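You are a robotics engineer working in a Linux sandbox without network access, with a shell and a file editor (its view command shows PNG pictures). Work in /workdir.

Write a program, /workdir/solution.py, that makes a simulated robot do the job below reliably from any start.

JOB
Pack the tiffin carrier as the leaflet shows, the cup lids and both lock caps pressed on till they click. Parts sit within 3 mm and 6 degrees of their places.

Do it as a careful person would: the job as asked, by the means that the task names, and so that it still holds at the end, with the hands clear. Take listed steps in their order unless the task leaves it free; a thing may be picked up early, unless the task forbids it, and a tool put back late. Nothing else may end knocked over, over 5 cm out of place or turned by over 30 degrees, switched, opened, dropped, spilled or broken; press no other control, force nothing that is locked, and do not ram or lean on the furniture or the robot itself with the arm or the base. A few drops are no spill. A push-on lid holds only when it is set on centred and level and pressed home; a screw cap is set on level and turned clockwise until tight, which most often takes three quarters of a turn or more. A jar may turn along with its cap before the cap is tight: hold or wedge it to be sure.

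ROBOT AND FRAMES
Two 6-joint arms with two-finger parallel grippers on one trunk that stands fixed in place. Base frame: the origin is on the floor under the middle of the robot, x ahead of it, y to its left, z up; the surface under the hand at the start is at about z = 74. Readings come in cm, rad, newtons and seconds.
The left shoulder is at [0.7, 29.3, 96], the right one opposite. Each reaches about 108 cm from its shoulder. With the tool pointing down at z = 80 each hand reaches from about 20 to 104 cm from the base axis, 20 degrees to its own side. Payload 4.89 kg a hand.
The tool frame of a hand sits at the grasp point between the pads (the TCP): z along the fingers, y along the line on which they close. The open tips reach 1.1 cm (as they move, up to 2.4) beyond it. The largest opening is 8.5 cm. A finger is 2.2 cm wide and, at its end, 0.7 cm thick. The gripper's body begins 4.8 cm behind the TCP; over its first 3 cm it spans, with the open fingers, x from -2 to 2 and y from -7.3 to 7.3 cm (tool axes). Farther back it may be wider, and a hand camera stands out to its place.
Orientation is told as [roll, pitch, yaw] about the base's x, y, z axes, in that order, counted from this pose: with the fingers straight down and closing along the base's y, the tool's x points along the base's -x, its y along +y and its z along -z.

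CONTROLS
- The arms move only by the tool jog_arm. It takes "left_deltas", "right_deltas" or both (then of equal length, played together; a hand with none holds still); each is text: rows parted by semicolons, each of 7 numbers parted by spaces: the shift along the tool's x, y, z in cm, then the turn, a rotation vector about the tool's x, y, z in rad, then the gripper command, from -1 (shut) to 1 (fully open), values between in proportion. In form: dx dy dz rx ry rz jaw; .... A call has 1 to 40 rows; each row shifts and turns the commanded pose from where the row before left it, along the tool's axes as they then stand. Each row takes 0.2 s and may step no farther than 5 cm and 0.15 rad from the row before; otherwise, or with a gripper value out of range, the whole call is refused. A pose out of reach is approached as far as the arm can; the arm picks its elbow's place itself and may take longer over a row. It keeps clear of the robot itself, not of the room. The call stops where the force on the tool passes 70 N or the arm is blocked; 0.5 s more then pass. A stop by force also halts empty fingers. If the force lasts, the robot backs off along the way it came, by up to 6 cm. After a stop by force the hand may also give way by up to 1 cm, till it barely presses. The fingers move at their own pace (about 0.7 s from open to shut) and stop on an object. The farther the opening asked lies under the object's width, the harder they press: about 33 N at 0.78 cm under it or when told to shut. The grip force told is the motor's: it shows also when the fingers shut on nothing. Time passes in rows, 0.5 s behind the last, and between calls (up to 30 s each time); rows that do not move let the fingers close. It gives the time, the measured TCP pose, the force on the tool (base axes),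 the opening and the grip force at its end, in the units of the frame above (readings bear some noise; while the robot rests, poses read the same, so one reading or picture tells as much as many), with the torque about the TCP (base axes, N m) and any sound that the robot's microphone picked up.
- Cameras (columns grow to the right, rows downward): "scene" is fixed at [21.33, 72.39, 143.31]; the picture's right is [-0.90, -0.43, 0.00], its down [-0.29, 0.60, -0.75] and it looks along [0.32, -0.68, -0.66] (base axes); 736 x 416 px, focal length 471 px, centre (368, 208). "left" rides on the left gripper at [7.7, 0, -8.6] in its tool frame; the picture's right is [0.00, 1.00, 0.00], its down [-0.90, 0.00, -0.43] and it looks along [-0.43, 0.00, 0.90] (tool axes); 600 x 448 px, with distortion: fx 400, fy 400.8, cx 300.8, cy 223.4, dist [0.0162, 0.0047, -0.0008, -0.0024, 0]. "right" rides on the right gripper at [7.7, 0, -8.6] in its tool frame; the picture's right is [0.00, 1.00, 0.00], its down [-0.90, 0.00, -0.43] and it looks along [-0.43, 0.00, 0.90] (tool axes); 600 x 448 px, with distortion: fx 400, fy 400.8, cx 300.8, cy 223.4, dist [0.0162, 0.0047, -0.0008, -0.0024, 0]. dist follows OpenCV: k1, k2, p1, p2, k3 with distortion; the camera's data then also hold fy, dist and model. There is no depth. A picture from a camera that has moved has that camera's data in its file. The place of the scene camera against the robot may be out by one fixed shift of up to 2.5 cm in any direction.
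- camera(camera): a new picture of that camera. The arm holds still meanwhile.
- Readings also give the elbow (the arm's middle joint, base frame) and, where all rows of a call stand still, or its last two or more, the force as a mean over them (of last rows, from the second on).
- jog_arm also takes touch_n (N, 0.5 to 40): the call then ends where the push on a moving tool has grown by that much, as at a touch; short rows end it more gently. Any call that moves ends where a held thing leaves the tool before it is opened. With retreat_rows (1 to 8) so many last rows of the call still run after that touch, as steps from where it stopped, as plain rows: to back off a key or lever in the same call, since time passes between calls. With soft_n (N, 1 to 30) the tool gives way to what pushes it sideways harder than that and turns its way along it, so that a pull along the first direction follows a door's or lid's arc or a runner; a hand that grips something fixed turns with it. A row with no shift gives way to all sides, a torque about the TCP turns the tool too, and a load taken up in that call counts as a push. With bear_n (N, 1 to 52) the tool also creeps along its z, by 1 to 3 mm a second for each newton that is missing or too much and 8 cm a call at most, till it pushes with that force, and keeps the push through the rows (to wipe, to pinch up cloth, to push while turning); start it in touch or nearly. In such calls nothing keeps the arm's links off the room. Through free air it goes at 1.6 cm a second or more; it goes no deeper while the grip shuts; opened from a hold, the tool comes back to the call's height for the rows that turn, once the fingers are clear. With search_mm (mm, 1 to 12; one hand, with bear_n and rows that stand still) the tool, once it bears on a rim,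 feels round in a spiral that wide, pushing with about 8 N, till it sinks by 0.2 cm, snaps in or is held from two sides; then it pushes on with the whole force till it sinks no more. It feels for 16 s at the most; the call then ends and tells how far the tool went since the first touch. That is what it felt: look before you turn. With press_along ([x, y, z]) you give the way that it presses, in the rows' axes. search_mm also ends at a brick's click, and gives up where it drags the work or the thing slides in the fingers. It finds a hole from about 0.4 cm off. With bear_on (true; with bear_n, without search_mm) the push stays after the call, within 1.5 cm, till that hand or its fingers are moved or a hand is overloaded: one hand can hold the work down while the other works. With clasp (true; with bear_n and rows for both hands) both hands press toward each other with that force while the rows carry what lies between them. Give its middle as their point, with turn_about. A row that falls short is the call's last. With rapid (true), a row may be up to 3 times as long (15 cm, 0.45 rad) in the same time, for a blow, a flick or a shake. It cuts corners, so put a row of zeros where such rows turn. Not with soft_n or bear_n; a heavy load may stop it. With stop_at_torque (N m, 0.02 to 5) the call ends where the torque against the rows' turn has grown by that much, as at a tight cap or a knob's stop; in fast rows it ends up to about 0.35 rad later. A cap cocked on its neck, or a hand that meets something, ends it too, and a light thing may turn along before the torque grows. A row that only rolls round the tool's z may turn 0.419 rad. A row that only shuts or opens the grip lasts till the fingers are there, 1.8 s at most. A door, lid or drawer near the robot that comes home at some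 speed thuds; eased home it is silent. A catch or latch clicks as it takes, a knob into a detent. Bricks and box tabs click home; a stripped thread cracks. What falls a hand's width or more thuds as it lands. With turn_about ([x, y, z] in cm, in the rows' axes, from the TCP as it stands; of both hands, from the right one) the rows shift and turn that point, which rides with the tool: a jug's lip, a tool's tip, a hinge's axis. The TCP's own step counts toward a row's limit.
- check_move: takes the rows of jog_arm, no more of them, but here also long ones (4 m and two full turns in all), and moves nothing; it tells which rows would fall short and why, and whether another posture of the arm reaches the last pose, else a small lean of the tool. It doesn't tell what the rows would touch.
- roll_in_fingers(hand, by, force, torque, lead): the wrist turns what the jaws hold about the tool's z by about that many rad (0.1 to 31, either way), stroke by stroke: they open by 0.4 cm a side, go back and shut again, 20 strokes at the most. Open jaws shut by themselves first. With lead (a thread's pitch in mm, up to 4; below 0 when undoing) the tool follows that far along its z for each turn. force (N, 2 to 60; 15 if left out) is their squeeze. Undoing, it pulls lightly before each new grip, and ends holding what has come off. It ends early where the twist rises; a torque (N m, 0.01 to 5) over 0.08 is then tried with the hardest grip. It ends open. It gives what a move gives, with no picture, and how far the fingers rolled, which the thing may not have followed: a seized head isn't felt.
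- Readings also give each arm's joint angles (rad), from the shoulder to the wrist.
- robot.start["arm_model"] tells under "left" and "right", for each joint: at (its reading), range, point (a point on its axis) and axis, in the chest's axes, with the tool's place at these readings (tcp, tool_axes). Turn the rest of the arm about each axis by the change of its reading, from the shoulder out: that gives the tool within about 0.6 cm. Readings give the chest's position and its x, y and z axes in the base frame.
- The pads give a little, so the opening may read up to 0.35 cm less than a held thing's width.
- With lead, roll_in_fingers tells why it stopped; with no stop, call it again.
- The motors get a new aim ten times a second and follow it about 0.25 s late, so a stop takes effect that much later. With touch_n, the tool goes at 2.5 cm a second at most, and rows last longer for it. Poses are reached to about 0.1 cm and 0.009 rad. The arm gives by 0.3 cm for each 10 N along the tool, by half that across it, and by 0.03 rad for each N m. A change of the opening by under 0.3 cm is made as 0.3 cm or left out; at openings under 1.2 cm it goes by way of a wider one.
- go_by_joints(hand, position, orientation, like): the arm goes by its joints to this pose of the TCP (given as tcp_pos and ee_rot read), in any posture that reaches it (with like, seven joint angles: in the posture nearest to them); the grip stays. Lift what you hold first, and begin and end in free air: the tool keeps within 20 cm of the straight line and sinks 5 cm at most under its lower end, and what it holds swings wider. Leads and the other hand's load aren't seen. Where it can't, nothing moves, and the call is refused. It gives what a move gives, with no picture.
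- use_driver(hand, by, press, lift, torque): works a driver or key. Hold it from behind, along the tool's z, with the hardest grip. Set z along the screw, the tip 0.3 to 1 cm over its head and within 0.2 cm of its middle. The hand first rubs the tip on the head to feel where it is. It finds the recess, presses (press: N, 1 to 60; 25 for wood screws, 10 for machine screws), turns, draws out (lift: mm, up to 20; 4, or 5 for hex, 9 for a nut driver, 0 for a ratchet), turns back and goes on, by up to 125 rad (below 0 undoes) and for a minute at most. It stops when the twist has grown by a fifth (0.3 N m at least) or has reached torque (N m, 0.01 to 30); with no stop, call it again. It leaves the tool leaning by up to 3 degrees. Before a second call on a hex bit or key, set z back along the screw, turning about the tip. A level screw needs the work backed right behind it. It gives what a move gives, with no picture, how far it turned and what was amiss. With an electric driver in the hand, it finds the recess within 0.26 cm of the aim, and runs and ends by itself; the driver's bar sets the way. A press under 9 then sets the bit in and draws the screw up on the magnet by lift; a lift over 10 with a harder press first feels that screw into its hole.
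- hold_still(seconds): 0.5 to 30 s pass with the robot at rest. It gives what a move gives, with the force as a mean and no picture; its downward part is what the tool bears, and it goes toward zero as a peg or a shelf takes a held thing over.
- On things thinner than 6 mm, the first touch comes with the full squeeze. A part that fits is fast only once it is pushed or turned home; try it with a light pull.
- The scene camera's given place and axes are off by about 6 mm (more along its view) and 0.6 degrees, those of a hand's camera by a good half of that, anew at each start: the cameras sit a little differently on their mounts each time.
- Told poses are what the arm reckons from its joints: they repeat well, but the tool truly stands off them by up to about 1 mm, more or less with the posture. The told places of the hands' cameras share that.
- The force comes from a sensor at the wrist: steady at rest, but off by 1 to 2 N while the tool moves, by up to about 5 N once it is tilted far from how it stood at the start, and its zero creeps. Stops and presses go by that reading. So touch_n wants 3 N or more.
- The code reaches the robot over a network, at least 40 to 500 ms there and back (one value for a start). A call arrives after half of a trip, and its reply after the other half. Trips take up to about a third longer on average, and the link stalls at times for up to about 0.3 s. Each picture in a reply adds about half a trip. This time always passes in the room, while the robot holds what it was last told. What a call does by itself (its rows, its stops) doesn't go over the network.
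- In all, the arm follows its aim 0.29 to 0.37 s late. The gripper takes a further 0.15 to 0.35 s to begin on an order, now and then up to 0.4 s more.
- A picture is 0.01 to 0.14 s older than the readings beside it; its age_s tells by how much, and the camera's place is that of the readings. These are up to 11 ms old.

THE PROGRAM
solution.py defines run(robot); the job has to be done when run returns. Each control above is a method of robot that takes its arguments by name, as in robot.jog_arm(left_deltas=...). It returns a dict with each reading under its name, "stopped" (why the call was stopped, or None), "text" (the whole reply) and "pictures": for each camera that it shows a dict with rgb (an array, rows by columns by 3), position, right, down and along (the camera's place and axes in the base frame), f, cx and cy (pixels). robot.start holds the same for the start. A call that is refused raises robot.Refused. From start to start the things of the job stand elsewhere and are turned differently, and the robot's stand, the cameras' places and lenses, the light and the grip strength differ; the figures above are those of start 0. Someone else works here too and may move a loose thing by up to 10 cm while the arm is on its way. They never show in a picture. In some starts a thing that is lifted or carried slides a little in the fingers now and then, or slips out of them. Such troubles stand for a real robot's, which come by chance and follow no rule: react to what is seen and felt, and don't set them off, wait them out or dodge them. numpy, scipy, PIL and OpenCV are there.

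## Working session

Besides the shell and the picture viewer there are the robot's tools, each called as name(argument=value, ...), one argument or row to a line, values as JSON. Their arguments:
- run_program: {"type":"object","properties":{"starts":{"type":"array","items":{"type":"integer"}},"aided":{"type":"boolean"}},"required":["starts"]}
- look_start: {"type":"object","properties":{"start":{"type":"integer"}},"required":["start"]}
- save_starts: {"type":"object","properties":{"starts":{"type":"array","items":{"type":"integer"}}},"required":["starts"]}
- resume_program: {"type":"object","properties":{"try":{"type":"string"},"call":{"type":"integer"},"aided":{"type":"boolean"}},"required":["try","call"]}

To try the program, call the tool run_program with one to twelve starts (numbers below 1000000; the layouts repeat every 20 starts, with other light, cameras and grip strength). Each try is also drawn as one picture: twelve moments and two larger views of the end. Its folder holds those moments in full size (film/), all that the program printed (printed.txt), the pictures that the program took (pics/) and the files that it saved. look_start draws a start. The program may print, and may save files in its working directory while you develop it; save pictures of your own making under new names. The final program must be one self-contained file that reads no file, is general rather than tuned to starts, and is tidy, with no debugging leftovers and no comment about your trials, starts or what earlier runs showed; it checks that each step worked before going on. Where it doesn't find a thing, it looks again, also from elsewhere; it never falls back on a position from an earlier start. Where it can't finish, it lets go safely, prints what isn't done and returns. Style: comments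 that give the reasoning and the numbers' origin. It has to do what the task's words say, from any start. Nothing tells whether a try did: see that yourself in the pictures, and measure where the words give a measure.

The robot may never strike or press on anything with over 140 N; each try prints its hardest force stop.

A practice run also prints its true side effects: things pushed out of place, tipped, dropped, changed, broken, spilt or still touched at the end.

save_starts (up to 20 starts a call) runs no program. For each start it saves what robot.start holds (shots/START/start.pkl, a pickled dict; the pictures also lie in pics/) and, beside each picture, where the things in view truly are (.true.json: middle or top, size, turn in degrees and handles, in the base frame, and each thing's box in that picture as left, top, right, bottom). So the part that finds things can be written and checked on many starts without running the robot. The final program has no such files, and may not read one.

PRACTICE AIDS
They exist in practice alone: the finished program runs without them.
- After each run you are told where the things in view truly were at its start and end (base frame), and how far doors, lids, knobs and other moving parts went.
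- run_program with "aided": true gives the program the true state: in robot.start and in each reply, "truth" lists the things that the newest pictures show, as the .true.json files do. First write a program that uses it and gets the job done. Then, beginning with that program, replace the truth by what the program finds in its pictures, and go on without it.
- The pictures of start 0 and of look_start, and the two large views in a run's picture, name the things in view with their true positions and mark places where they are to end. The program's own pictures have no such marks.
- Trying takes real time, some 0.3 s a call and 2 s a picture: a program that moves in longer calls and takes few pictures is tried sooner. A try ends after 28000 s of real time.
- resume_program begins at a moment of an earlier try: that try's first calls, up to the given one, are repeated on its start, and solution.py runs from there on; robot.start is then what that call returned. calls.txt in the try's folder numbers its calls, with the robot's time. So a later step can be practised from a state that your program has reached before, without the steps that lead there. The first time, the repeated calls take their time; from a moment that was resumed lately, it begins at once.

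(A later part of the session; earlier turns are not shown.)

```bash
cd /workdir; cat src/00_head* src/10_* src/20_*
```

```text
"""Packs the tiffin carrier in the order of its leaflet.

The hand cameras map the table and are calibrated on a tier. Every part is measured again by
laying a model of its edges over two close pictures, carried by whichever arm and grasp have the
most room, set down by touch and checked in its seat. Lids and caps are pressed till they click.
A step that fails is tried again after a new look.

Lengths are in cm and poses are 4 x 4 matrices in the base frame, unless a comment says otherwise.
"""

import collections
import functools
import itertools
import math

import cv2
import numpy as np
from scipy.spatial.transform import Rotation

inverse = np.linalg.inv
length = np.linalg.norm


class Setback(Exception):
    """A step did not work. It may be tried again after a new look."""


class Slipped(Setback):
    """The part is no longer in the fingers."""


# ---------------------------------------------------------------------------- geometry

def pose(rotation=np.eye(3), position=(0, 0, 0)):
    result = np.eye(4)
    result[:3, :3], result[:3, 3] = rotation, position
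    return result


def shift(x=0.0, y=0.0, z=0.0):
    return pose(position=(x, y, z))


def turn(axis, degrees):
    return twist(np.r_[0, 0, 0, math.radians(degrees) * np.eye(3)["xyz".index(axis)]])


def twist(step):
    """The pose for a shift (first three numbers) and a rotation vector (last three, rad)."""
    return pose(cv2.Rodrigues(np.array(step[3:6], float))[0], step[:3])


def untwist(frame):
    return np.r_[frame[:3, 3], Rotation.from_matrix(frame[:3, :3]).as_rotvec()]


def moved(frame, points):
    return np.asarray(points, float) @ frame[:3, :3].T + frame[:3, 3]


def unit(vectors):
    return vectors / np.maximum(length(vectors, axis=-1, keepdims=True), 1e-9)


def angle_between(a, b):
    return math.degrees(math.atan2(length(np.cross(a, b)), np.dot(a, b)))


def tilt_of(frame):
    return angle_between(frame[:3, 2], (0, 0, 1))


def yaw_of(frame):
    return math.degrees(math.atan2(frame[1, 0], frame[0, 0]))


def upright(position, yaw=0.0):
    return shift(*position) @ turn("z", yaw)


def gap_between(a, b):
    """How far two poses lie apart, seen from above."""
    return length(a[:2, 3] - b[:2, 3])


def circle(radius, z=0.0, middle=(0, 0), count=None):
    """Points on a level circle, by default some 5 mm apart."""
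    count = count or max(6, round(4 * math.pi * radius))
    angles = (np.arange(count) + 0.5) * 2 * math.pi / count
    return np.c_[middle[0] + radius * np.cos(angles), middle[1] + radius * np.sin(angles),
                 np.full(count, z)]


def box_corners(box):
    """The corners of a box that is given as (x0, x1, y0, y1, z0, z1)."""
    return np.array(list(itertools.product(box[0:2], box[2:4], box[4:6])), float)


DOWN = turn("y", 180)  # the tool with its fingers down, closing along the base's y

# ---------------------------------------------------------------------------- the parts
# Sizes are measured from close pictures of the parts. A part's frame stands at its foot as it
# rests on the board, with x along its eyes, sleeves or length.

TABLE, BOARD = 74.0, 75.0
ROD_X, ROD_TOP = 8.0, 18.9
TOO_HARD = 16  # a plan's cost; one with 2 mm of room at both ends and the arm stretched stays under it
LIGHT, WARM, YELLOW, GREEN, RED = range(5)  # the channels of a Shot


def edge(points, channel):
    """Samples of an edge. Seen from the camera, the channel is higher to the left of their order."""
    return np.c_[points, unit(np.gradient(points, axis=0)), np.full(len(points), channel)]


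def straight(start, end, count=None):
    count = count or 2 + round(2 * length(np.subtract(end, start)))
    return np.linspace(start, end, count)


def lathe(profile, middle=(0, 0), count=None):
    """Points on a turned shape that is given as (radius, z) pairs."""
    return np.vstack([circle(radius, z, middle, count) for radius, z in profile])


def wall(radius, top, middle=(0, 0)):
    return lathe([(radius, z) for z in np.arange(top, 0, -0.8)], middle)


def outline(body, eye, channel, count=48):
    """The edge that a convex body shows to an eye."""
    rays = body - eye
    along = unit(rays.mean(0))
    right = unit(np.cross(along, np.eye(3)[np.argmin(abs(along))]))
    flat = np.c_[rays @ right, rays @ np.cross(right, along)] / (rays @ along)[:, None]
    hull = cv2.convexHull(flat.astype(np.float32), returnPoints=False).ravel()
    hull = np.r_[hull, hull[0]]
    run = np.r_[0, np.cumsum(length(np.diff(flat[hull], axis=0), axis=1))]
    steps = (np.arange(count) + 0.5) * run[-1] / count
    return edge(np.stack([np.interp(steps, run, body[hull, axis]) for axis in range(3)], 1), channel)


def tip_reach(opening):
    """How far the fingertips lie beyond the TCP: 2.4 when shut, less as their 5.7 cm links swing out."""
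    return 2.4 - 5.7 + math.sqrt(5.7 ** 2 - max(opening / 2 - 0.6, 0) ** 2)


def pinch(point, opening, lean=0.0):
    """The tool pose with the middle of the fingertips at a point, leaning about the closing line."""
    return shift(*point) @ turn("y", lean) @ DOWN @ shift(z=-tip_reach(opening))


def edge_pinch(point, opening, lean):
    """As pinch, but where the 2.2 cm wide fingertips lean, it is their lower edge that lies at the point."""
    return pinch(point, opening, lean) @ shift(x=1.1 * np.sign(lean))


Grasp = collections.namedtuple("Grasp", "cost tool width")  # the tool's pose is in the part's frame


class Kind:
    """What the program knows about one sort of part."""

    name = None
    count = 1           # how many there are
    colour = None       # limits of log(red / green) and log(green / blue) of a telling patch
    patch = None        # that patch's area and height
    height = None
    body = None         # points that span its outline
    shell = None        # points that a hand has to keep clear of
    spin = 15           # it looks and fits the same after a turn by so many degrees
    distance = 19       # from where a close look is taken
    width = None        # between the pads
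    squeeze = 9.0       # how much less is asked to hold it; from 0.78 on that is the full force
    play = 0.7          # room for each finger on the way down to it
    drop = 0.0          # it is let go this far over its place; with 0 it is set down by touch
    leans = (0, 12, -12, 24, -24)
    soft = False        # it dents, so the fingers feel their way to it
    threaded = False    # it goes over or between the rods
    eye = None          # where a rod enters it
    least_shown = 0.25  # the share of its edges that a picture has to show
    # The ways in which it can lie, the usual one first. After a fall it is righted from each to the one before.
    rests = (np.eye(4),)
    # How it can move between the flat pads: along them, across them and down, and about these ways.
    slack = (0.02, 0.05, 1, 1, 10, 1)

    @property
    def middle(self):
        return np.array([0, 0, self.height / 2])

    @property
    def mark(self):
        """What its patch is centred on, however it lies."""
        return self.middle

    @property
    def radius(self):
        return length(self.shell[:, :2], axis=1).max()

    def edges(self, eye):
        return outline(self.body, eye, WARM)

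    def spins(self):
        return [turn("z", angle) for angle in range(0, 360, self.spin)]

    def rest_of(self, place):
        """The number of the way of lying that is nearest to a pose, and its yaw."""
        options = [(way, place @ spin @ inverse(rest)) for way, rest in enumerate(self.rests) for spin in self.spins()]
        way, level = max(options, key=lambda option: round(option[1][2, 2], 6))
        return way, yaw_of(level)

    def centred(self, way, middle, yaw):
        return upright(middle, yaw) @ self.rests[way] @ shift(*-self.middle)

    def resting(self, way, spot=(0, 0, 0), yaw=0):
        """Its pose as it lies on a spot in one of its ways."""
        place = self.centred(way, (0, 0, 0), yaw)
        return shift(*spot) @ shift(z=-moved(place, self.body if way else [(0, 0, 0)])[:, 2].min()) @ place

    def levelled(self, place):
        """The nearest pose in which the part rests flat."""
        way, yaw = self.rest_of(place)
        return self.centred(way, moved(place, self.middle), yaw)

    def grasp(self, lean):
        raise NotImplementedError

    def grasps(self):
        """The ways to hold it. An upright tool is the plainest; a lean gains reach or room."""
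        return [Grasp(abs(lean) / 12, self.grasp(lean), self.width) for lean in self.leans]


class Frame(Kind):
    name = "frame"
    colour, patch = (-0.15, 0.1, -0.22, 0.09), (163, 1.3)
    height, spin, distance = 1.4, 180, 32
    body = lathe([(7.2, 0.5), (7.2, 1.4)])
    shell = np.vstack([lathe([(r, 1.4) for r in (2, 4, 6, 7.2)])]
                      + [lathe([(0.3, z) for z in np.arange(ROD_TOP, 0, -0.8)], (x, 0), 4) for x in (-ROD_X, ROD_X)])

    def edges(self, eye):
        rim = circle(7.2, 1.4, count=64)
        found = [edge(rim, LIGHT)[abs(rim[:, 1]) > 1.2]]
        for sign in (-1, 1):  # the lugs that carry the rods
            corners = sign * np.array([[7.4, -1, 0], [8.75, -1, 0], [8.75, 1, 0], [7.4, 1, 0]]) + (0, 0, 1.26)
            found += [edge(straight(a, b, 7)[1:-1], LIGHT) for a, b in zip(corners, corners[1:])]
        return np.vstack(found)


def ring_ends(z):
    """The free outer edges of the two steel rings that go over the rods."""
    rings = np.vstack([edge(circle(0.88, z, (x, 0), 24), LIGHT) for x in (-ROD_X, ROD_X)])
    return rings[abs(rings[:, 0]) > 7.6]


class Tier(Kind):
    """White inside with a navy rim. It is pinched by its wall, as it is too wide for the jaws."""

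    colour, patch = (-0.15, 0.12, -0.2, 0.12), (139, 5.1)
    height, spin, distance = 5.2, 180, 29
    width, play, threaded, eye = 0.44, 1.1, True, (ROD_X, 0, 4.2)
    slack = (0.15, 0.1, 1, 2, 10, 3)  # the pads align its wall, so sliding along them only turns it
    body = lathe([(6.3, 0), (6.9, 1.5), (6.9, 5.2)])
    rim = edge(circle(6.663, 5.1, count=72), LIGHT)
    eyes = ring_ends(4.62)
    shell = np.vstack([wall(6.9, 5.2), circle(6.66, 5.2), eyes[:, :3], lathe([(1, 0.5), (3, 0.5), (5, 0.5)])])

    def __init__(self, name, paint, fittings):
        self.name = name
        self.paint = paint  # the outer wall's log(red / green) and log(green / blue)
        self.fittings = np.vstack(fittings)
        self.shell = np.vstack([self.shell, self.fittings[:, :3]])

    def edges(self, eye):
        inner = self.fittings[:, :3]  # these show only through the mouth
        at_rim = inner + (eye - inner) * ((5.2 - inner[:, 2]) / (eye[2] - inner[:, 2]))[:, None]
        return np.vstack([self.rim, self.eyes, self.fittings[length(at_rim[:, :2], axis=1) < 6.4]])

    def grasps(self):
        # Square to the eyes, the hand keeps farthest from the rods. The tips go 2.7 cm down the wall.
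        return [Grasp(abs(swing) / 20 + abs(lean) / 12, turn("z", swing) @ shift(y=6.78) @ turn("z", flip)
                      @ pinch((0, 0, 2.5), self.width, lean), self.width)
                for swing in (0, 15, -15, 30, -30, 45, -45) for flip in (0, 180) for lean in self.leans]


def ring_seats(middles, outer, inner):
    return [edge(circle(radius, 1.2, middle, 24)[::way], LIGHT)
            for middle in middles for radius, way in ((outer, 1), (inner, -1))]


class Cup(Kind):
    name, count = "dhal cup", 2
    colour, patch = (0.05, 0.37, 0.5, 2.5), (17, 2.8)
    height, width, squeeze = 3.0, 5.0, 0.4
    body = lathe([(2.25, 0), (2.53, 3.0)])
    shell = np.vstack([wall(2.5, 3.0), circle(1.2, 3.0)])

    def edges(self, eye):
        # The wall mirrors what is around it, so only the rim tells.
        return np.vstack([edge(circle(2.35, 3.0, count=48), WARM), edge(circle(2.53, 3.0, count=24), LIGHT)])

    def grasp(self, lean):
        return pinch((0, 0, 1.5), self.width, lean)


class Lid(Kind):
    name, count = "cup lid", 2
    colour, patch = (0.22, 0.75, 0.45, 2.0), (29, 1.1)
    height, width, squeeze = 1.6, 5.8, 0.5
    rests = (np.eye(4), turn("y", 90), turn("y", 180))
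    body = lathe([(2.92, 0.15), (2.92, 1.47), (2.7, 1.66)], count=72)
    shell = np.vstack([wall(2.9, 1.6), lathe([(0.6, 1.6), (1.8, 1.6)])])
    mouth = edge(circle(2.55, 0.25, count=48)[::-1], WARM)

    def edges(self, eye):
        # From below, the inner wall shows in a deeper orange than the rim.
        inner_wall = (eye[2] < 0) & (self.mouth[:, :2] @ eye[:2] < 2.55 ** 2)
        return np.vstack([outline(self.body, eye, WARM), self.mouth[inner_wall]])

    def grasp(self, lean):
        return pinch((0, 0, 0.35 + 0.8 * abs(math.sin(math.radians(lean)))), self.width, lean)

    def grasps(self):
        # The hand gives it a quarter turn by leaning 45 degrees first one way and then the other.
        plain = super().grasps() + [Grasp(4, edge_pinch((0, 0, 0.25), self.width, lean), self.width) for lean in (45, -45)]
        return plain + [grasp._replace(tool=inverse(self.resting(2)) @ grasp.tool) for grasp in plain]


def rounded_box(half, radius):
    ball = unit(np.array(list(itertools.product((0, 0.5, 1), repeat=3))[1:])) * radius
    signs = np.array(list(itertools.product((-1, 1), repeat=3)))
    return (signs[:, None] * (np.subtract(half, radius) + ball)).reshape(-1, 3) + (0, 0, half[2])


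class Roti(Kind):
    name, count = "roti parcel", 2
    colour, patch = (-1.0, -0.15, 0.33, 2.0), (9, 3.0)  # the leaf band
    height, spin, distance = 3.2, 180, 22
    width, squeeze = 3.95, 0.35
    rests = (np.eye(4), turn("x", 40), turn("x", 90))  # let go at 40 degrees, it rolls flat by itself
    # The gap between the two parcels takes only the thin end of a finger, hence the shallow
    # grip and the release just above the floor.
    drop = 0.35
    body = rounded_box((4.22, 2.04, 1.68), 0.6)
    shell = np.vstack([straight((-4.0, y, z), (4.0, y, z)) for y, z in
                       ((-2, 1), (-2, 2), (-1.9, 3), (-1, 3.2), (0, 3.2), (1, 3.2), (1.9, 3), (2, 2), (2, 1))])
    band = np.vstack([edge(straight((1.1 * s, -1.3 * s, 3.2), (1.1 * s, 1.3 * s, 3.2), 8), GREEN) for s in (-1, 1)])

    def edges(self, eye):
        return np.vstack([outline(self.body, eye, YELLOW, 64), self.band])

    def grasps(self):
        flat = [Grasp(abs(lean) / 12 + abs(x), pinch((x, 0, 2.25), self.width, lean), self.width)
                for x in (0, 2, -2) for lean in self.leans]
        return flat + [Grasp(3 + abs(lean) / 12, inverse(self.resting(2, yaw=yaw)) @ pinch((0, 0, 2.7), 3.2, lean), 3.2)
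                       for yaw in (0, 180) for lean in self.leans]


class Vadai(Kind):
    name, count = "vadai", 4
    colour, patch = (0.3, 0.8, 0.36, 1.6), (14, 1.1)
    height, distance = 2.2, 17
    width, soft = 4.15, True
    drop = 0.35  # keeps the fingers off the seat's ring and the load off the vadai
    slack = (0.02, 0.05, 1, 0, 0, 0)  # its outline hardly tells a tilt, and it settles flat by itself
    body = lathe([(1.15 + 0.93 * math.cos(a), 1.15 + 1.1 * math.sin(a)) for a in np.linspace(-1.5, 1.5, 15)], count=40)
    shell = lathe([(2.1, 1.1), (1.8, 1.9), (1.1, 2.2)])

    def grasps(self):
        # It is widest 1.15 cm up. The shallower grip is for taking it out of a ring again.
        return [Grasp(abs(lean) / 12 + cost, pinch((0, 0, z), self.width, lean), self.width)
                for z, cost in ((0.65, 0), (1.0, 5)) for lean in self.leans]


class Cover(Kind):
    name = "cover"
    colour, patch = (-1.0, -0.13, -0.05, 0.45), (145, 0.9)
    height, distance, width = 3.3, 29, 2.39
    play, threaded = 1.1, True
    body = lathe([(6.94, 0.7), (6.94, 1.0)], count=72)
    shell = np.vstack([lathe([(r, 0.95) for r in (2.5, 4, 5.5, 6.9)]), wall(1.2, 3.3)])

    def edges(self, eye):
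        return outline(self.body, eye, GREEN, 72)

    def grasp(self, lean):
        return pinch((0, 0, 1.4 + 0.8 * abs(math.sin(math.radians(lean)))), self.width, lean)


class Handle(Kind):
    name = "handle"
    colour, patch = (0.1, 0.45, 0.25, 0.65), (13, 6.8)  # the wooden bar
    height, spin, distance, width = 7.7, 180, 27, 1.77
    play, threaded, eye = 1.1, True, (ROD_X, 0, 0)
    slack = (0.1, 0.1, 1, 10, 10, 1.5)  # the round bar can also roll
    rests, mark = (np.eye(4), turn("x", 90)), (0, 0, 6.83)
    sleeves = ring_ends(2.2)
    legs = [lathe([(0.3, 2.8), (0.3, 6.0)], (x, 0), 12) for x in (-5.8, 5.8)]
    bar = moved(shift(z=6.83) @ turn("y", 90), lathe([(0.88, -3.6), (0.88, 3.6)], count=32))
    body = np.vstack([bar] + [wall(0.88, 2.2, (x, 0)) for x in (-ROD_X, ROD_X)])
    shell = np.vstack([body[len(bar):]] + [straight((-3.6, y, z), (3.6, y, z)) for y, z in
                                           ((-0.88, 6.83), (0, 7.7), (0.88, 6.83))]
                      + [straight((s * 5.8, y, 2.2), (s * 5.8, y, 6.3)) for s in (-1, 1) for y in (-0.3, 0.3)]
                      + [straight((-5.3, 0, 7.1), (5.3, 0, 7.1))])

    def edges(self, eye):
        if abs(eye[1]) < 1.2 * eye[2]:
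            return np.vstack([outline(self.bar, eye, YELLOW, 40), self.sleeves])
        legs = np.vstack([outline(leg, eye, LIGHT, 16) for leg in self.legs])  # it is seen from its side
        return np.vstack([outline(self.bar, eye, YELLOW, 40), legs[abs(legs[:, 5]) > 0.9]])

    def grasps(self):
        # The frame may stand so near that the hand has to roll round the bar, away from a rod.
        by_bar = [Grasp(abs(lean) / 12 + abs(roll) / 12 + abs(x), shift(x, 0, 6.83) @ turn("x", roll)
                        @ pinch((0, 0, 0), self.width, lean) @ shift(z=1.3), self.width)
                  for x in (0, 2, -2) for roll in (0, 15, -15, 30, -30) for lean in self.leans]
        # Lying, it is taken by a leg and stood up. That is too loose a hold for threading, hence the cost.
        return by_bar + [Grasp(TOO_HARD, shift(x, 0.12, 3.9) @ turn("z", 90) @ pinch((0, 0, 0), 0.6, 45) @ turn("z", flip), 0.6)
                         for x in (-5.8, 5.8) for flip in (0, 180)]


class Cap(Kind):
    """It rests on its side, with the bore at -x and the closed, coned end at +x."""

    name, count = "lock cap", 2
    colour, patch = (-0.05, 0.5, 0.42, 3.0), (3.6, 0.85)
    height, distance, width, squeeze = 1.7, 15, 1.69, 0.47
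    rests = (np.eye(4), turn("y", -90))
    play, threaded, eye = 0.9, True, (-1.05, 0, 0.85)
    drop = 0.25  # well on the rod by then, it slides the rest, and the fingers keep off the handle
    lying = shift(x=-1.05, z=0.85) @ turn("y", 90)  # from its own axes: z from the bore to the top
    body = moved(lying, lathe([(0.825, 0), (0.825, 1.77), (0.45, 2.08)], count=32))
    shell = moved(lying, lathe([(0.85, 0), (0.85, 0.9), (0.85, 1.75), (0.48, 2.1)]))

    def edges(self, eye):
        return outline(self.body, eye, WARM, 40)

    def spins(self):
        return [self.lying @ spin @ inverse(self.lying) for spin in super().spins()]

    def grasps(self):
        # Leaning 45 degrees toward the closed end, the tool leans as much the other way once the
        # cap stands upright. One corner of the 2.2 cm wide fingertips keeps 1.7 mm off the board,
        # the other may stand out past the bore unless the cap stands on it. Unflipped, the camera
        # looks down on the lying cap and from the side at the rod.
        found = []
        for lean, flip in itertools.product((45, 33, 57, 22, 0, 70, 90), (0, 180)):
            cos, sin = math.cos(math.radians(lean)), math.sin(math.radians(lean))
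            tips = (1.1 * cos - 1.5, 0, 0.17 + 1.1 * sin) if lean < 60 else (1.1 * cos - 0.8, 0, 0.85 - cos)
            found.append(Grasp(abs(lean - 45) / 12 + flip / 90, pinch(tips, self.width, lean) @ turn("z", flip), self.width))
        # By its ends, or with half the pads, it can be taken away from a neighbour or the board's edge.
        for yaw, width, offsets in ((0, self.width, (0.6, -0.6, 1.2, -1.4)), (90, 2.1, (0, 0.5, -0.5, 0.9, -0.9))):
            found += [Grasp(4 + 3 * x * x, turn("z", yaw) @ pinch((x, 0, 0.4), width) @ turn("z", flip), width)
                      for x in offsets for flip in (0, 180)]
        return found


class Board(Kind):
    name, size = "board", (34, 88)
    colour, height = (0.28, 0.12), 1.0
    body = box_corners((-17, 17, -44, 44, 0, 1))
    shell = np.vstack([straight(a, b) for a, b in zip(body[[1, 3, 7, 5]], body[[3, 7, 5, 1]])])

    def edges(self, eye):
        return outline(self.body, eye, RED, 120)


class Pins(Kind):
    """The two pins in the board on which the handle stands at first."""

    name = "pins"
    shell = np.vstack([wall(0.35, 1.3, (x, 0)) for x in (-ROD_X, ROD_X)])


class Leaflet(Kind):
    """An A3 sheet that leans back by 30 degrees. Its frame lies 2.5 cm behind its foot."""

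    name, size = "leaflet", (5, 42)
    colour = (-0.12, 0.13, -0.12, 0.14)
    shell = np.vstack([straight((s / 2 - 3, -22, s * 0.87), (s / 2 - 3, 22, s * 0.87), 23) for s in range(1, 33, 2)])


CUP_SEATS = [(0, -3.29), (0, 3.29)]
VADAI_SEATS = list(itertools.product((-2.61, 2.61), repeat=2))
GREEN_TIER = Tier("green tier", (-0.17, 0.31), ring_seats(CUP_SEATS, 2.666, 2.36))
CREAM_TIER = Tier("cream tier", (0.16, 0.33),
                  [edge(straight((5.5 * s, 0.135 * s, 2.2), (-5.5 * s, 0.135 * s, 2.2)), LIGHT) for s in (-1, 1)])
PINK_TIER = Tier("pink tier", (0.45, 0.0), ring_seats(VADAI_SEATS, 2.51, 2.215))
TIERS = (GREEN_TIER, CREAM_TIER, PINK_TIER)
FRAME, CUP, LID, ROTI, VADAI = Frame(), Cup(), Lid(), Roti(), Vadai()
COVER, HANDLE, CAP = Cover(), Handle(), Cap()
KINDS = (FRAME, *TIERS, CUP, LID, ROTI, VADAI, COVER, HANDLE, CAP)


def finger_boxes(opening):
    """The finger on the +y side, from its tip to its linkage, as boxes in the tool frame."""
    inner, tip = opening / 2, tip_reach(opening)
    return np.array([(-half, half, inner, inner + thick, tip - far, tip - near) for half, thick, near, far in
                     ((1.1, 0.65, 0, 0.65), (1.1, 1.3, 0.65, 3.9), (0.8, 1.8, 2.6, 3.4), (0.8, 2.3, 3.4, 4.2),
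                      (0.8, 3.2, 4.2, 5.6), (1.95, 1.3, 3.9, 7.0), (1.0, 4.3, 5.6, 7.5))])
```

```bash
cd /workdir; cat src/30_* src/40_*
```

```text
# ---------------------------------------------------------------------------- seeing

class Shot:
    """A hand camera's picture, with what is needed to lay a model over it."""

    def __init__(self, picture, arm):
        self.arm, self.tool, self.told = arm, arm.aim, told_camera(picture)
        self.focal = np.array([picture["f"], picture.get("fy", picture["f"])])
        self.centre = np.array([picture["cx"], picture["cy"]])
        self.lens = np.array(picture.get("dist", np.zeros(5)), float)
        rgb = cv2.GaussianBlur(picture["rgb"].astype(np.float32), (0, 0), 0.7)
        self.size = np.array(rgb.shape[1::-1])
        # Ratios of colours hold through shade and exposure; the added 4 tames the grain in the dark.
        red, green, blue = cv2.split(np.log(rgb + 4))
        self.tinted = np.dstack([red - green, green - blue, rgb.mean(2)])
        # Each channel is scaled so that a step of 1 within two pixels stands clear of the grain.
        self.channels = [rgb.mean(2) / 7, ((red + green) / 2 - blue) / 0.07, (green - blue) / 0.035,
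                         (green - red) / 0.07, (red - 2 * green + blue) / 0.04]
        fingers = finger_boxes(arm.reading("gripper_width"))
        self.fingers = np.vstack([fingers, fingers[:, [0, 1, 3, 2, 4, 5]] * (1, 1, -1, -1, 1, 1)])
        self.load = None  # the outline of a held part, once `hide` has marked it

    @property
    def camera(self):
        return self.told @ self.arm.correction

    @property
    def eye(self):
        return self.camera[:3, 3]

    @property
    def colours(self):
        """Each pixel's log(red / green), log(green / blue) and brightness, as in white light."""
        return self.tinted - np.float32([*self.arm.tint, 0])

    def project(self, points):
        local = moved(inverse(self.camera), points)
        x, y = (local[:, :2] / np.maximum(local[:, 2:], 0.1)).clip(-3, 3).T
        k1, k2, p1, p2 = self.lens[:4]
        r2 = x * x + y * y
        gain = 1 + k1 * r2 + k2 * r2 * r2
        return self.centre + self.focal * np.c_[x * gain + 2 * p1 * x * y + p2 * (r2 + 2 * x * x),
                                                y * gain + 2 * p2 * x * y + p1 * (r2 + 2 * y * y)]

    def point_at(self, pixel, z):
        """Where a pixel's ray meets a level plane. The lens bends it too little to matter here."""
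        ray = self.camera[:3, :3] @ np.r_[(pixel - self.centre) / self.focal, 1]
        return self.eye + ray * (z - self.eye[2]) / min(ray[2], -0.05)

    def shows(self, points):
        """Which points lie in the picture and behind neither the fingers nor the load."""
        pixels = self.project(points)
        shown = ((pixels > 3) & (pixels < self.size - 4)).all(1)
        if self.load is not None:
            shown &= sample(self.load, pixels[:, None])[:, 0] == 0
        low = shown & (pixels[:, 1] > self.centre[1])  # the fingers are in the picture's lower half
        if low.any():
            to_tool = inverse(self.tool)
            eye = moved(to_tool, self.eye)
            rays = (moved(to_tool, points[low]) - eye + 1e-9).T[:, None]
            sides = [(self.fingers[:, k::2] + grow - eye).T[..., None] / rays for k, grow in ((0, -0.05), (1, 0.05))]
            enter, leave = np.minimum(*sides).max(0), np.maximum(*sides).min(0)
            shown[low] = ~((enter < leave) & (enter > 0) & (enter < 0.97)).any(0)
        return shown

    def hide(self, points):
        self.load = np.zeros(self.size[::-1], np.uint8)
        hull = cv2.convexHull(self.project(points).astype(np.int32))
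        cv2.fillConvexPoly(self.load, hull, 255)
        cv2.polylines(self.load, [hull], True, 255, 12)

    def mask(self, colour, leeway=0.0):
        low, high = np.reshape(colour, (2, 2)).T + self.arm.tint
        return cv2.inRange(self.tinted, np.r_[low - leeway, 25], np.r_[high + leeway, 256])


def sample(image, pixels):
    """The image's values at (..., 2) pixel positions."""
    grid = pixels.astype(np.float32).reshape(len(pixels), -1, 2)
    values = cv2.remap(image, grid, None, cv2.INTER_LINEAR, borderMode=cv2.BORDER_REPLICATE)
    return values.reshape(pixels.shape[:-1] + image.shape[2:])


class Match:
    """A model's edges laid over a picture, each with the way to the nearest such edge in it."""

    def __init__(self, shot, kind, place, reach):
        edges = kind.edges(moved(inverse(place), shot.eye))
        points = moved(place, edges[:, :3])
        shown = shot.shows(points)
        self.shot, self.enough_shown = shot, shown.mean() > kind.least_shown
        edges, self.points = edges[shown], points[shown]
        self.offset, self.found = np.zeros(len(edges)), np.zeros(len(edges), bool)
        self.pull = np.zeros((len(edges), 3))  # how a point's motion moves its edge, in px per cm
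        if len(edges):
            self.search(edges, place, reach)

    def search(self, edges, place, reach):
        shot = self.shot
        pixels = shot.project(self.points)
        along = unit(shot.project(self.points + 0.01 * edges[:, 3:6] @ place[:3, :3].T) - pixels)
        outward = along[:, ::-1] * (-1, 1)
        steps = np.arange(-reach - 2, reach + 3)
        lines = (pixels[:, None, None] + outward[:, None, None] * steps[:, None, None]
                 + along[:, None, None] * np.array([-1, 0, 1])[:, None])
        profile = np.zeros((len(edges), len(steps)))
        for channel in set(edges[:, 6].astype(int)):
            rows = edges[:, 6] == channel
            profile[rows] = sample(shot.channels[channel], lines[rows]).mean(2)
        fall = profile[:, :-2] - profile[:, 2:]
        before, here, after, steps = fall[:, :-2], fall[:, 1:-1], fall[:, 2:], steps[2:-2]
        merit = np.where((here >= before) & (here > after) & (here > 1),
                         np.sqrt(abs(here)) * np.exp(-(steps / reach) ** 2), 0)
        best = np.arange(len(edges)), merit.argmax(1)
        bend = np.minimum(before[best] - 2 * here[best] + after[best], -1e-6)
        self.offset = steps[best[1]] + np.clip((before[best] - after[best]) / bend / 2, -0.5, 0.5)
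        self.found = merit[best] > 0
        local = moved(inverse(shot.camera), self.points)
        slope = np.c_[outward, -(outward * local[:, :2]).sum(1) / local[:, 2]]
        self.pull = shot.focal[0] / local[:, 2:] * slope @ shot.camera[:3, :3].T

    def levers(self, axes):
        """How the edges move with a twist of the part in these axes."""
        return np.c_[self.pull @ axes[:3, :3], np.cross(self.points - axes[:3, 3], self.pull) @ axes[:3, :3]]


def agreement(matches, within=1.5):
    """The share of the shown edges that the pictures bear out; 0 where too little is shown."""
    if not any(match.enough_shown for match in matches):
        return 0.0
    return np.concatenate([m.found * np.exp(-(m.offset / within) ** 2 / 2) for m in matches]).mean()


def robust_step(matches, levers, reach, spread, so_far):
    """The least-squares step that closes the offsets, held by a prior and deaf to stray edges."""
    offsets = np.concatenate([match.offset for match in matches])
    found = np.concatenate([match.found for match in matches])
    stiffness = np.diag(1 / np.square(spread))
    step = np.zeros(len(spread))
    for scale in (reach, reach / 2, reach / 4, reach / 4):
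        weights = found / (1 + ((offsets - levers @ step) / max(scale, 0.7)) ** 2) / max(scale, 1.5) ** 2
        step = np.linalg.solve((levers.T * weights) @ levers + stiffness,
                               (levers.T * weights) @ offsets - stiffness @ so_far)
    return step


def spread(x, y, z, roll, pitch, yaw):
    """How far a guess may be off, in cm and degrees."""
    return np.r_[x, y, z, np.radians([roll, pitch, yaw])] + 1e-4


LEVEL = spread(3, 3, 0.15, 0, 0, 20)
FREE = spread(3, 3, 2, 25, 25, 20)


def fit(kind, guess, shots, doubt, reaches=(12, 8, 5, 3, 2), axes=None):
    """Moves a guessed pose until the part's edges lie on those in the pictures. Gives pose and agreement."""
    axes = shift(*moved(guess, kind.middle)) if axes is None else axes
    change, place = np.zeros(6), guess
    for reach in reaches:
        matches = [Match(shot, kind, place, reach) for shot in shots]
        change += robust_step(matches, np.vstack([m.levers(axes) for m in matches]), reach, doubt, change)
        place = axes @ twist(change) @ inverse(axes) @ guess
    return place, agreement([Match(shot, kind, place, 3) for shot in shots])


def best_fit(kind, guesses, shots, doubt, keep=3, reaches=(12, 8, 5, 3, 2), axes=None):
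    """Fits from the most promising of several guesses and gives the best outcome."""
    if len(guesses) > keep:
        guesses = sorted(guesses, key=lambda guess: -agreement(
            [Match(shot, kind, guess, reaches[0]) for shot in shots], reaches[0] / 3))[:keep]
    return max((fit(kind, guess, shots, doubt, reaches, axes) for guess in guesses), key=lambda result: result[1])


def fit_any_yaw(kind, guess, shot, doubt):
    """As fit, for a part that may be turned any way about the vertical."""
    if kind.spin < 180 and abs(guess[2, 0 if kind is CAP else 2]) > 0.7:  # it is round
        return fit(kind, guess, [shot], doubt, (8, 5, 3))
    for step, reaches in ((15, (8, 5, 3)), (6, (4, 3, 2))):
        axis = shift(*moved(guess, kind.mark))
        guesses = [axis @ turn("z", angle) @ inverse(axis) @ guess
                   for angle in range(0, 180 if tilt_of(guess) < 45 else 360, step)]
        guess, score = best_fit(kind, guesses, [shot], doubt, 2, reaches)
    return guess, score


def tipped(kind, place, by=24):
    """The pose tipped to four sides, as a part lies across the board's edge."""
    middle = shift(*moved(place, kind.middle))
    return [middle @ turn("z", way) @ turn("x", by) @ turn("z", -way) @ inverse(middle) @ place
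            for way in yaw_of(place) + np.arange(0, 360, 90)]


def patches(shot, kind, z, leeway):
    """The middles of the patches in a picture that have the kind's colour and, at this height, about its size."""
    area = kind.patch[0]
    scale = shot.focal[0] / length(shot.point_at(shot.centre, z) - shot.eye)
    # Closing bridges a string, a rod or a hole; opening parts neighbours that touch in the picture.
    mask = shot.mask(kind.colour, leeway)
    for operation, size in ((cv2.MORPH_CLOSE, 0.7), (cv2.MORPH_OPEN, 0.3 * math.sqrt(area))):
        brush = cv2.getStructuringElement(cv2.MORPH_ELLIPSE, (round(size * scale / 2) * 2 + 1,) * 2)
        mask = cv2.morphologyEx(mask, operation, brush)
    _, _, stats, middles = cv2.connectedComponentsWithStats(mask)
    for pixels, middle in zip(stats[1:, cv2.CC_STAT_AREA], middles[1:]):
        point, right, below = (shot.point_at(middle + step, z) for step in ((0, 0), (1, 0), (0, 1)))
        if 0.45 < pixels * length(np.cross(right - point, below - point)) / area < 2.4:
            yield point


def painted_as(place, shots):
    """Which tier stands there, by the colour of its outer wall."""
    points = moved(place, circle(6.8, 3.0))
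    outward = unit(points - moved(place, (0, 0, 3.0)))
    colours = np.vstack([sample(shot.colours, shot.project(points))[
        shot.shows(points) & ((outward * unit(shot.eye - points)).sum(1) > 0.25)] for shot in shots])
    if len(colours) < 8:
        return None
    return min(TIERS, key=lambda tier: length(np.median(colours[:, :2], axis=0) - tier.paint))


def shows_hollow(place, shot):
    """Whether a flat lid shows a bright rim round a dark wall, as it does when it lies upside down."""
    face = moved(place, LID.middle) + 0.65 * np.sign(place[2, 2]) * place[:3, 2]
    rim, inside = (np.median(sample(shot.colours, shot.project(face + circle(radius) @ place[:3, :3].T))[:, 2])
                   for radius in (2.74, 2.45))
    return inside < 0.88 * rim


def detect(kind, shots, is_taken, floor, way, leeway):
    """The scores and poses of the parts that pictures from high up show lying in this way on this floor."""
    found, tried, doubt = [], [], spread(1, 1, 1, 10, 10, 10)
    level = kind.resting(way, (0, 0, floor))
    mark = moved(level, kind.mark if way else (0, 0, kind.patch[1]))
    for point in (point for shot in shots for point in patches(shot, kind, mark[2], leeway)):
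        guess = shift(*(point - mark)) @ level
        if is_taken(kind, guess) or any(gap_between(guess, other) < 0.7 for other in tried):
            continue
        tried.append(guess)
        near = [shot for shot in shots if shot.shows(moved(guess, kind.body[::4])).mean() > 0.7]
        near = sorted(near, key=lambda shot: length(shot.eye - point))[:3]
        if not near or (kind in TIERS and painted_as(guess, shots) is not kind):
            continue
        place, _ = fit_any_yaw(kind, guess, near[0], spread(3, 3, 0.3, 2, 2, 20))
        place, score = fit(kind, place, near, doubt, (5, 3, 2))
        if score < 0.6:
            place, score = best_fit(kind, [place] + tipped(kind, place), near, doubt, 5, (8, 5, 3, 2))
        found.append((score, place))
    return found


def find_rectangle(kind, shots, z, likeness, may_lie_at):
    """Where on a level plane a rectangle stands out most from its surround, by each pixel's likeness to it."""
    shape, corner = (90, 170), np.array([30, -80])  # 1 cm cells over all that the arms reach
    points = np.c_[np.indices(shape).reshape(2, -1).T + corner, np.full(np.prod(shape), z)]
    votes, looks = np.zeros(shape), np.full(shape, 1e-3)
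    for shot in shots:
        shown = shot.shows(points).reshape(shape)
        votes += shown * sample(likeness(shot), shot.project(points).reshape(*shape, 2))
        looks += shown
    maps = np.dstack([votes / looks, may_lie_at(points).reshape(shape)])
    inner = (kind.size[1] | 1, kind.size[0] | 1)
    outer = (inner[0] + 6, inner[1] + 6)
    results = []
    for yaw in range(-30, 31):
        turning = cv2.getRotationMatrix2D((shape[1] / 2, shape[0] / 2), yaw, 1)
        share, allowed = cv2.split(
            cv2.warpAffine(maps, turning, shape[::-1], flags=cv2.INTER_LINEAR | cv2.WARP_INVERSE_MAP))
        inside, around = (cv2.boxFilter(share, -1, size, normalize=False) for size in (inner, outer))
        contrast = inside / np.prod(inner) - (around - inside) / (np.prod(outer) - np.prod(inner))
        _, top, _, spot = cv2.minMaxLoc(contrast * allowed)
        results.append((top, upright((*(corner + (turning @ (*spot, 1))[::-1]), TABLE), yaw)))
    return max(results, key=lambda result: result[0])

# ---------------------------------------------------------------------------- the arms

FULL_OPENING = 8.53


def posture(side, tools):
    """Solves the arm for many tool poses. The lengths are those of robot.start["arm_model"].

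    Gives the span that upper arm and forearm have to bridge (they add up to 81.7), the last
    joint's angle and the arm's bearing (both rad), and points along wrist and forearm.
    """
    sign = 1 if side == "left" else -1
    shoulder = np.array([6.0, 42.0 * sign, 96.0])
    tool_x, tool_z = tools[:, :3, 0], tools[:, :3, 2]
    wrist = tools[:, :3, 3] - 24.2 * tool_z
    east, north = (wrist - shoulder)[:, :2].T
    bearing = np.arctan2(north, east) + sign * np.arcsin(np.minimum(13.4 / np.hypot(east, north), 1))
    out = np.c_[np.cos(bearing), np.sin(bearing), 0 * bearing]
    across = np.cross((0, 0, 1), out)
    link = unit(np.cross(tool_z, across))
    bend = wrist - 10 * link
    forearm_end = bend + 13.4 * sign * across
    span = length(forearm_end - shoulder, axis=1)
    rise = np.arcsin((forearm_end - shoulder)[:, 2] / span) + np.arccos(
        np.clip((42.5 ** 2 + span ** 2 - 39.2 ** 2) / (2 * 42.5 * span), -1, 1))
    elbow = shoulder + 42.5 * (out * np.cos(rise)[:, None] + np.outer(np.sin(rise), (0, 0, 1)))
    roll = np.arctan2((np.cross(tool_x, link) * tool_z).sum(1), -(tool_x * link).sum(1))
    links = [wrist + 5 * tool_z, wrist, wrist - 2 * tool_z, bend - 2 * link, bend + 3 * link,
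             (bend + forearm_end) / 2] + [forearm_end + f * (elbow - forearm_end) for f in np.arange(0, 0.7, 0.15)]
    return span, roll, bearing, np.stack(links, 1)


def reachable(side, tools, longest=80.7):
    """True for poses with the elbow neither stretched nor folded and the wrist off its stop at 3.05 rad."""
    span, roll, _, _ = posture(side, tools)
    return (span < longest) & (span > 25) & (abs(roll) < 2.95)


def glide(side, start, end, step, ease=False):
    """Tool poses from start (left out) to end, at most `step` cm and 1.8 * step degrees apart.

    The turn is split into a spin about the vertical and a lean, so a level load stays level, and
    the spin goes round the way that keeps the wrist off its stop.
    """
    change = end[:3, :3] @ start[:3, :3].T
    quaternion = Rotation.from_matrix(change).as_quat()
    spin = 2 * math.atan2(quaternion[2], quaternion[3])
    lean = Rotation.from_matrix(turn("z", -math.degrees(spin))[:3, :3] @ change).as_rotvec()
    _, roll, bearing, _ = posture(side, np.array([start, end]))
    spin += 2 * math.pi * round((np.diff(bearing - roll)[0] - spin) / (2 * math.pi))
    travel = end[:3, 3] - start[:3, 3]
    count = max(1, math.ceil(max(length(travel), math.degrees(math.hypot(spin, length(lean))) / 1.8) / step))
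    weights = np.r_[0.25, 0.6, np.ones(count - 1), 0.6, 0.25] if ease and count > 1 else np.ones(count)
    share = np.cumsum(weights)[:, None] / weights.sum()
    tools = np.tile(np.eye(4), (len(share), 1, 1))
    tools[:, :3, :3] = (Rotation.from_rotvec(share * (0, 0, spin))
                        * Rotation.from_rotvec(share * lean)).as_matrix() @ start[:3, :3]
    tools[:, :3, 3] = start[:3, 3] + share * travel
    return tools


def told_camera(picture):
    left, _, right = np.linalg.svd(np.c_[picture["right"], picture["down"], picture["along"]])
    return pose(left @ right, picture["position"])


class Arm:
    """One arm with its gripper and camera.

    The tool's pose is taken from the camera's told pose whenever there is a picture, so that
    what the camera measures and where the tool is sent share one frame.
    """

    def __init__(self, robot, side):
        self.robot, self.side = robot, side
        self.reply = robot.start
        self.offset = np.zeros(3)       # tool by the camera minus tool by the readings
        self.aim = self.felt_pose()
        self.mount = inverse(self.aim) @ told_camera(robot.start["pictures"][side])
        self.correction = np.eye(4)     # the true camera in the told camera's frame
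        self.tint = np.zeros(2)         # what light and camera add to the two ratios of colours
        self.opening = FULL_OPENING     # as last asked
        self.load = None                # the part in the fingers
        self.hold = None                # its pose in the tool frame
        self.width = None               # its width between the pads
        self.clicked = False            # set whenever a snap is heard

    def reading(self, name):
        return self.reply[f"{self.side}_{name}"]

    def felt_pose(self):
        attitude = Rotation.from_euler("xyz", self.reading("ee_rot")).as_matrix() @ DOWN[:3, :3]
        return pose(attitude, np.add(self.reading("tcp_pos"), self.offset))

    def follow(self, tools, **options):
        """Sends the tool through these poses, a row each. Gives the reason of a stop, or None."""
        for first in range(0, len(tools), 40):
            rows = []
            for tool in tools[first:first + 40]:
                row = np.r_[untwist(inverse(self.aim) @ tool), 2 * self.opening / FULL_OPENING - 1]
                rows.append(" ".join(f"{value:.5f}" for value in row))
                self.aim = tool
            try:
                self.reply = self.robot.jog_arm(**{f"{self.side}_deltas": "; ".join(rows)}, **options)
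            except self.robot.Refused as refusal:
                self.shoot()  # tells where the tool has stayed
                raise Setback(f"a move was refused: {refusal}") from refusal
            self.clicked |= any(sound in str(self.reply.get("heard")) for sound in ("snap", "click"))
            stopped = self.reply["stopped"]
            if stopped:
                self.aim = self.felt_pose()
                if "left the tool" not in stopped:
                    return stopped
                if self.load:
                    raise Slipped(f"the {self.load.kind.name} slipped out of the fingers")
                return self.follow(self.path_to(tools[-1], 1.0), **options)  # only a pressed part was left
        # After a press, or a pose that was out of reach, the next rows count from where the tool really is.
        if "bear_n" not in options and length(self.felt_pose()[:3, 3] - self.aim[:3, 3]) > 0.6:
            self.aim = self.felt_pose()
        return None

    def path_to(self, tool, step):
        return list(glide(self.side, self.aim, tool, step))

    def feel_to(self, tool, force=4.0):
        """Moves till the tool is there or something pushes back. Gives the way that is left.

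        Rows of 1.2 mm at the end keep the overshoot of a stop, which takes 0.3 s, under 2 mm or 6 N.
        """
        way = tool[:3, 3] - self.aim[:3, 3]
        near = shift(*(-unit(way) * min(1.4, length(way)))) @ tool
        tools = self.path_to(near, 0.5) + list(glide(self.side, near, tool, 0.12))
        stopped = self.follow(tools + [tool], touch_n=force)
        return np.dot(tool[:3, 3] - self.aim[:3, 3], unit(way)) if stopped else 0.0

    def bear(self, tools, force, way):
        """Pushes along a way with this force while the tool goes through these poses."""
        self.follow(tools, bear_n=force, press_along=list(np.dot(way, self.aim[:3, :3])))

    def ease_off(self, by):
        """Takes a push back, by as much as the arm has given, and learns where the tool has got to."""
        self.follow([shift(z=by) @ self.aim] * 3)
        self.aim = self.felt_pose()

    def move(self, *waypoints, step=4.0):
        """A move through free air. Two rows of rest at its end let the arm settle."""
        corners = [self.aim, *waypoints]
        tools = [tool for start, end in zip(corners, waypoints)
                 for tool in glide(self.side, start, end, step, ease=True)]
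        stopped = self.follow(tools + [corners[-1]] * 2)
        if stopped:
            raise Setback(f"the {self.side} arm was stopped: {stopped}")

    def grip(self, opening):
        """Asks for an opening. Two more rows cover the 0.4 s by which the gripper may start late."""
        self.opening = min(opening, FULL_OPENING)
        self.follow([self.aim] * 3)

    def holds(self, kind):
        """Whether the fingers press on something of the right width. Empty, they read 0.2 N at most."""
        forces = [self.reading("gripper_force")]
        for _ in range(3 * kind.soft):  # single readings scatter by 0.35 N
            self.reply = self.robot.hold_still(seconds=0.5)
            forces.append(self.reading("gripper_force"))
        return (np.mean(forces) > (0.45 if kind.soft else 6)
                and abs(self.reading("gripper_width") - self.width) < min(0.55, 0.7 * self.width))

    def close_on(self, kind, width):
        """Takes hold of a part. False where the fingers don't find it.

        Asked for over a millimetre less than they meet, the jaws drive with 20 N, which would dent
        soft food. So that is approached by 0.6 mm at a time and held with about 1 N. The jaws make
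        no change under 3 mm, hence each try starts from a wider opening.
        """
        self.width = width
        for opening in np.arange(width + 0.12, width - 0.5, -0.06) if kind.soft else [max(0, width - kind.squeeze)]:
            if kind.soft:
                self.grip(opening + 0.4)
            self.grip(opening)
            if self.holds(kind):
                return True
        return False

    def shoot(self):
        picture = self.robot.camera(camera=self.side)["pictures"][self.side]
        self.aim = told_camera(picture) @ inverse(self.mount)
        self.offset = self.aim[:3, 3] - self.reading("tcp_pos")
        return Shot(picture, self)

    def viewpoint(self, target, distance, yaw, pitch):
        """The tool pose that shows the target just above the picture's middle, clear of the fingers."""
        attitude = turn("z", yaw) @ turn("y", pitch) @ DOWN
        seen_at = moved(attitude @ self.mount, distance * unit(np.array([0, -0.08, 1])))
        return shift(*(np.asarray(target) - seen_at)) @ attitude
```

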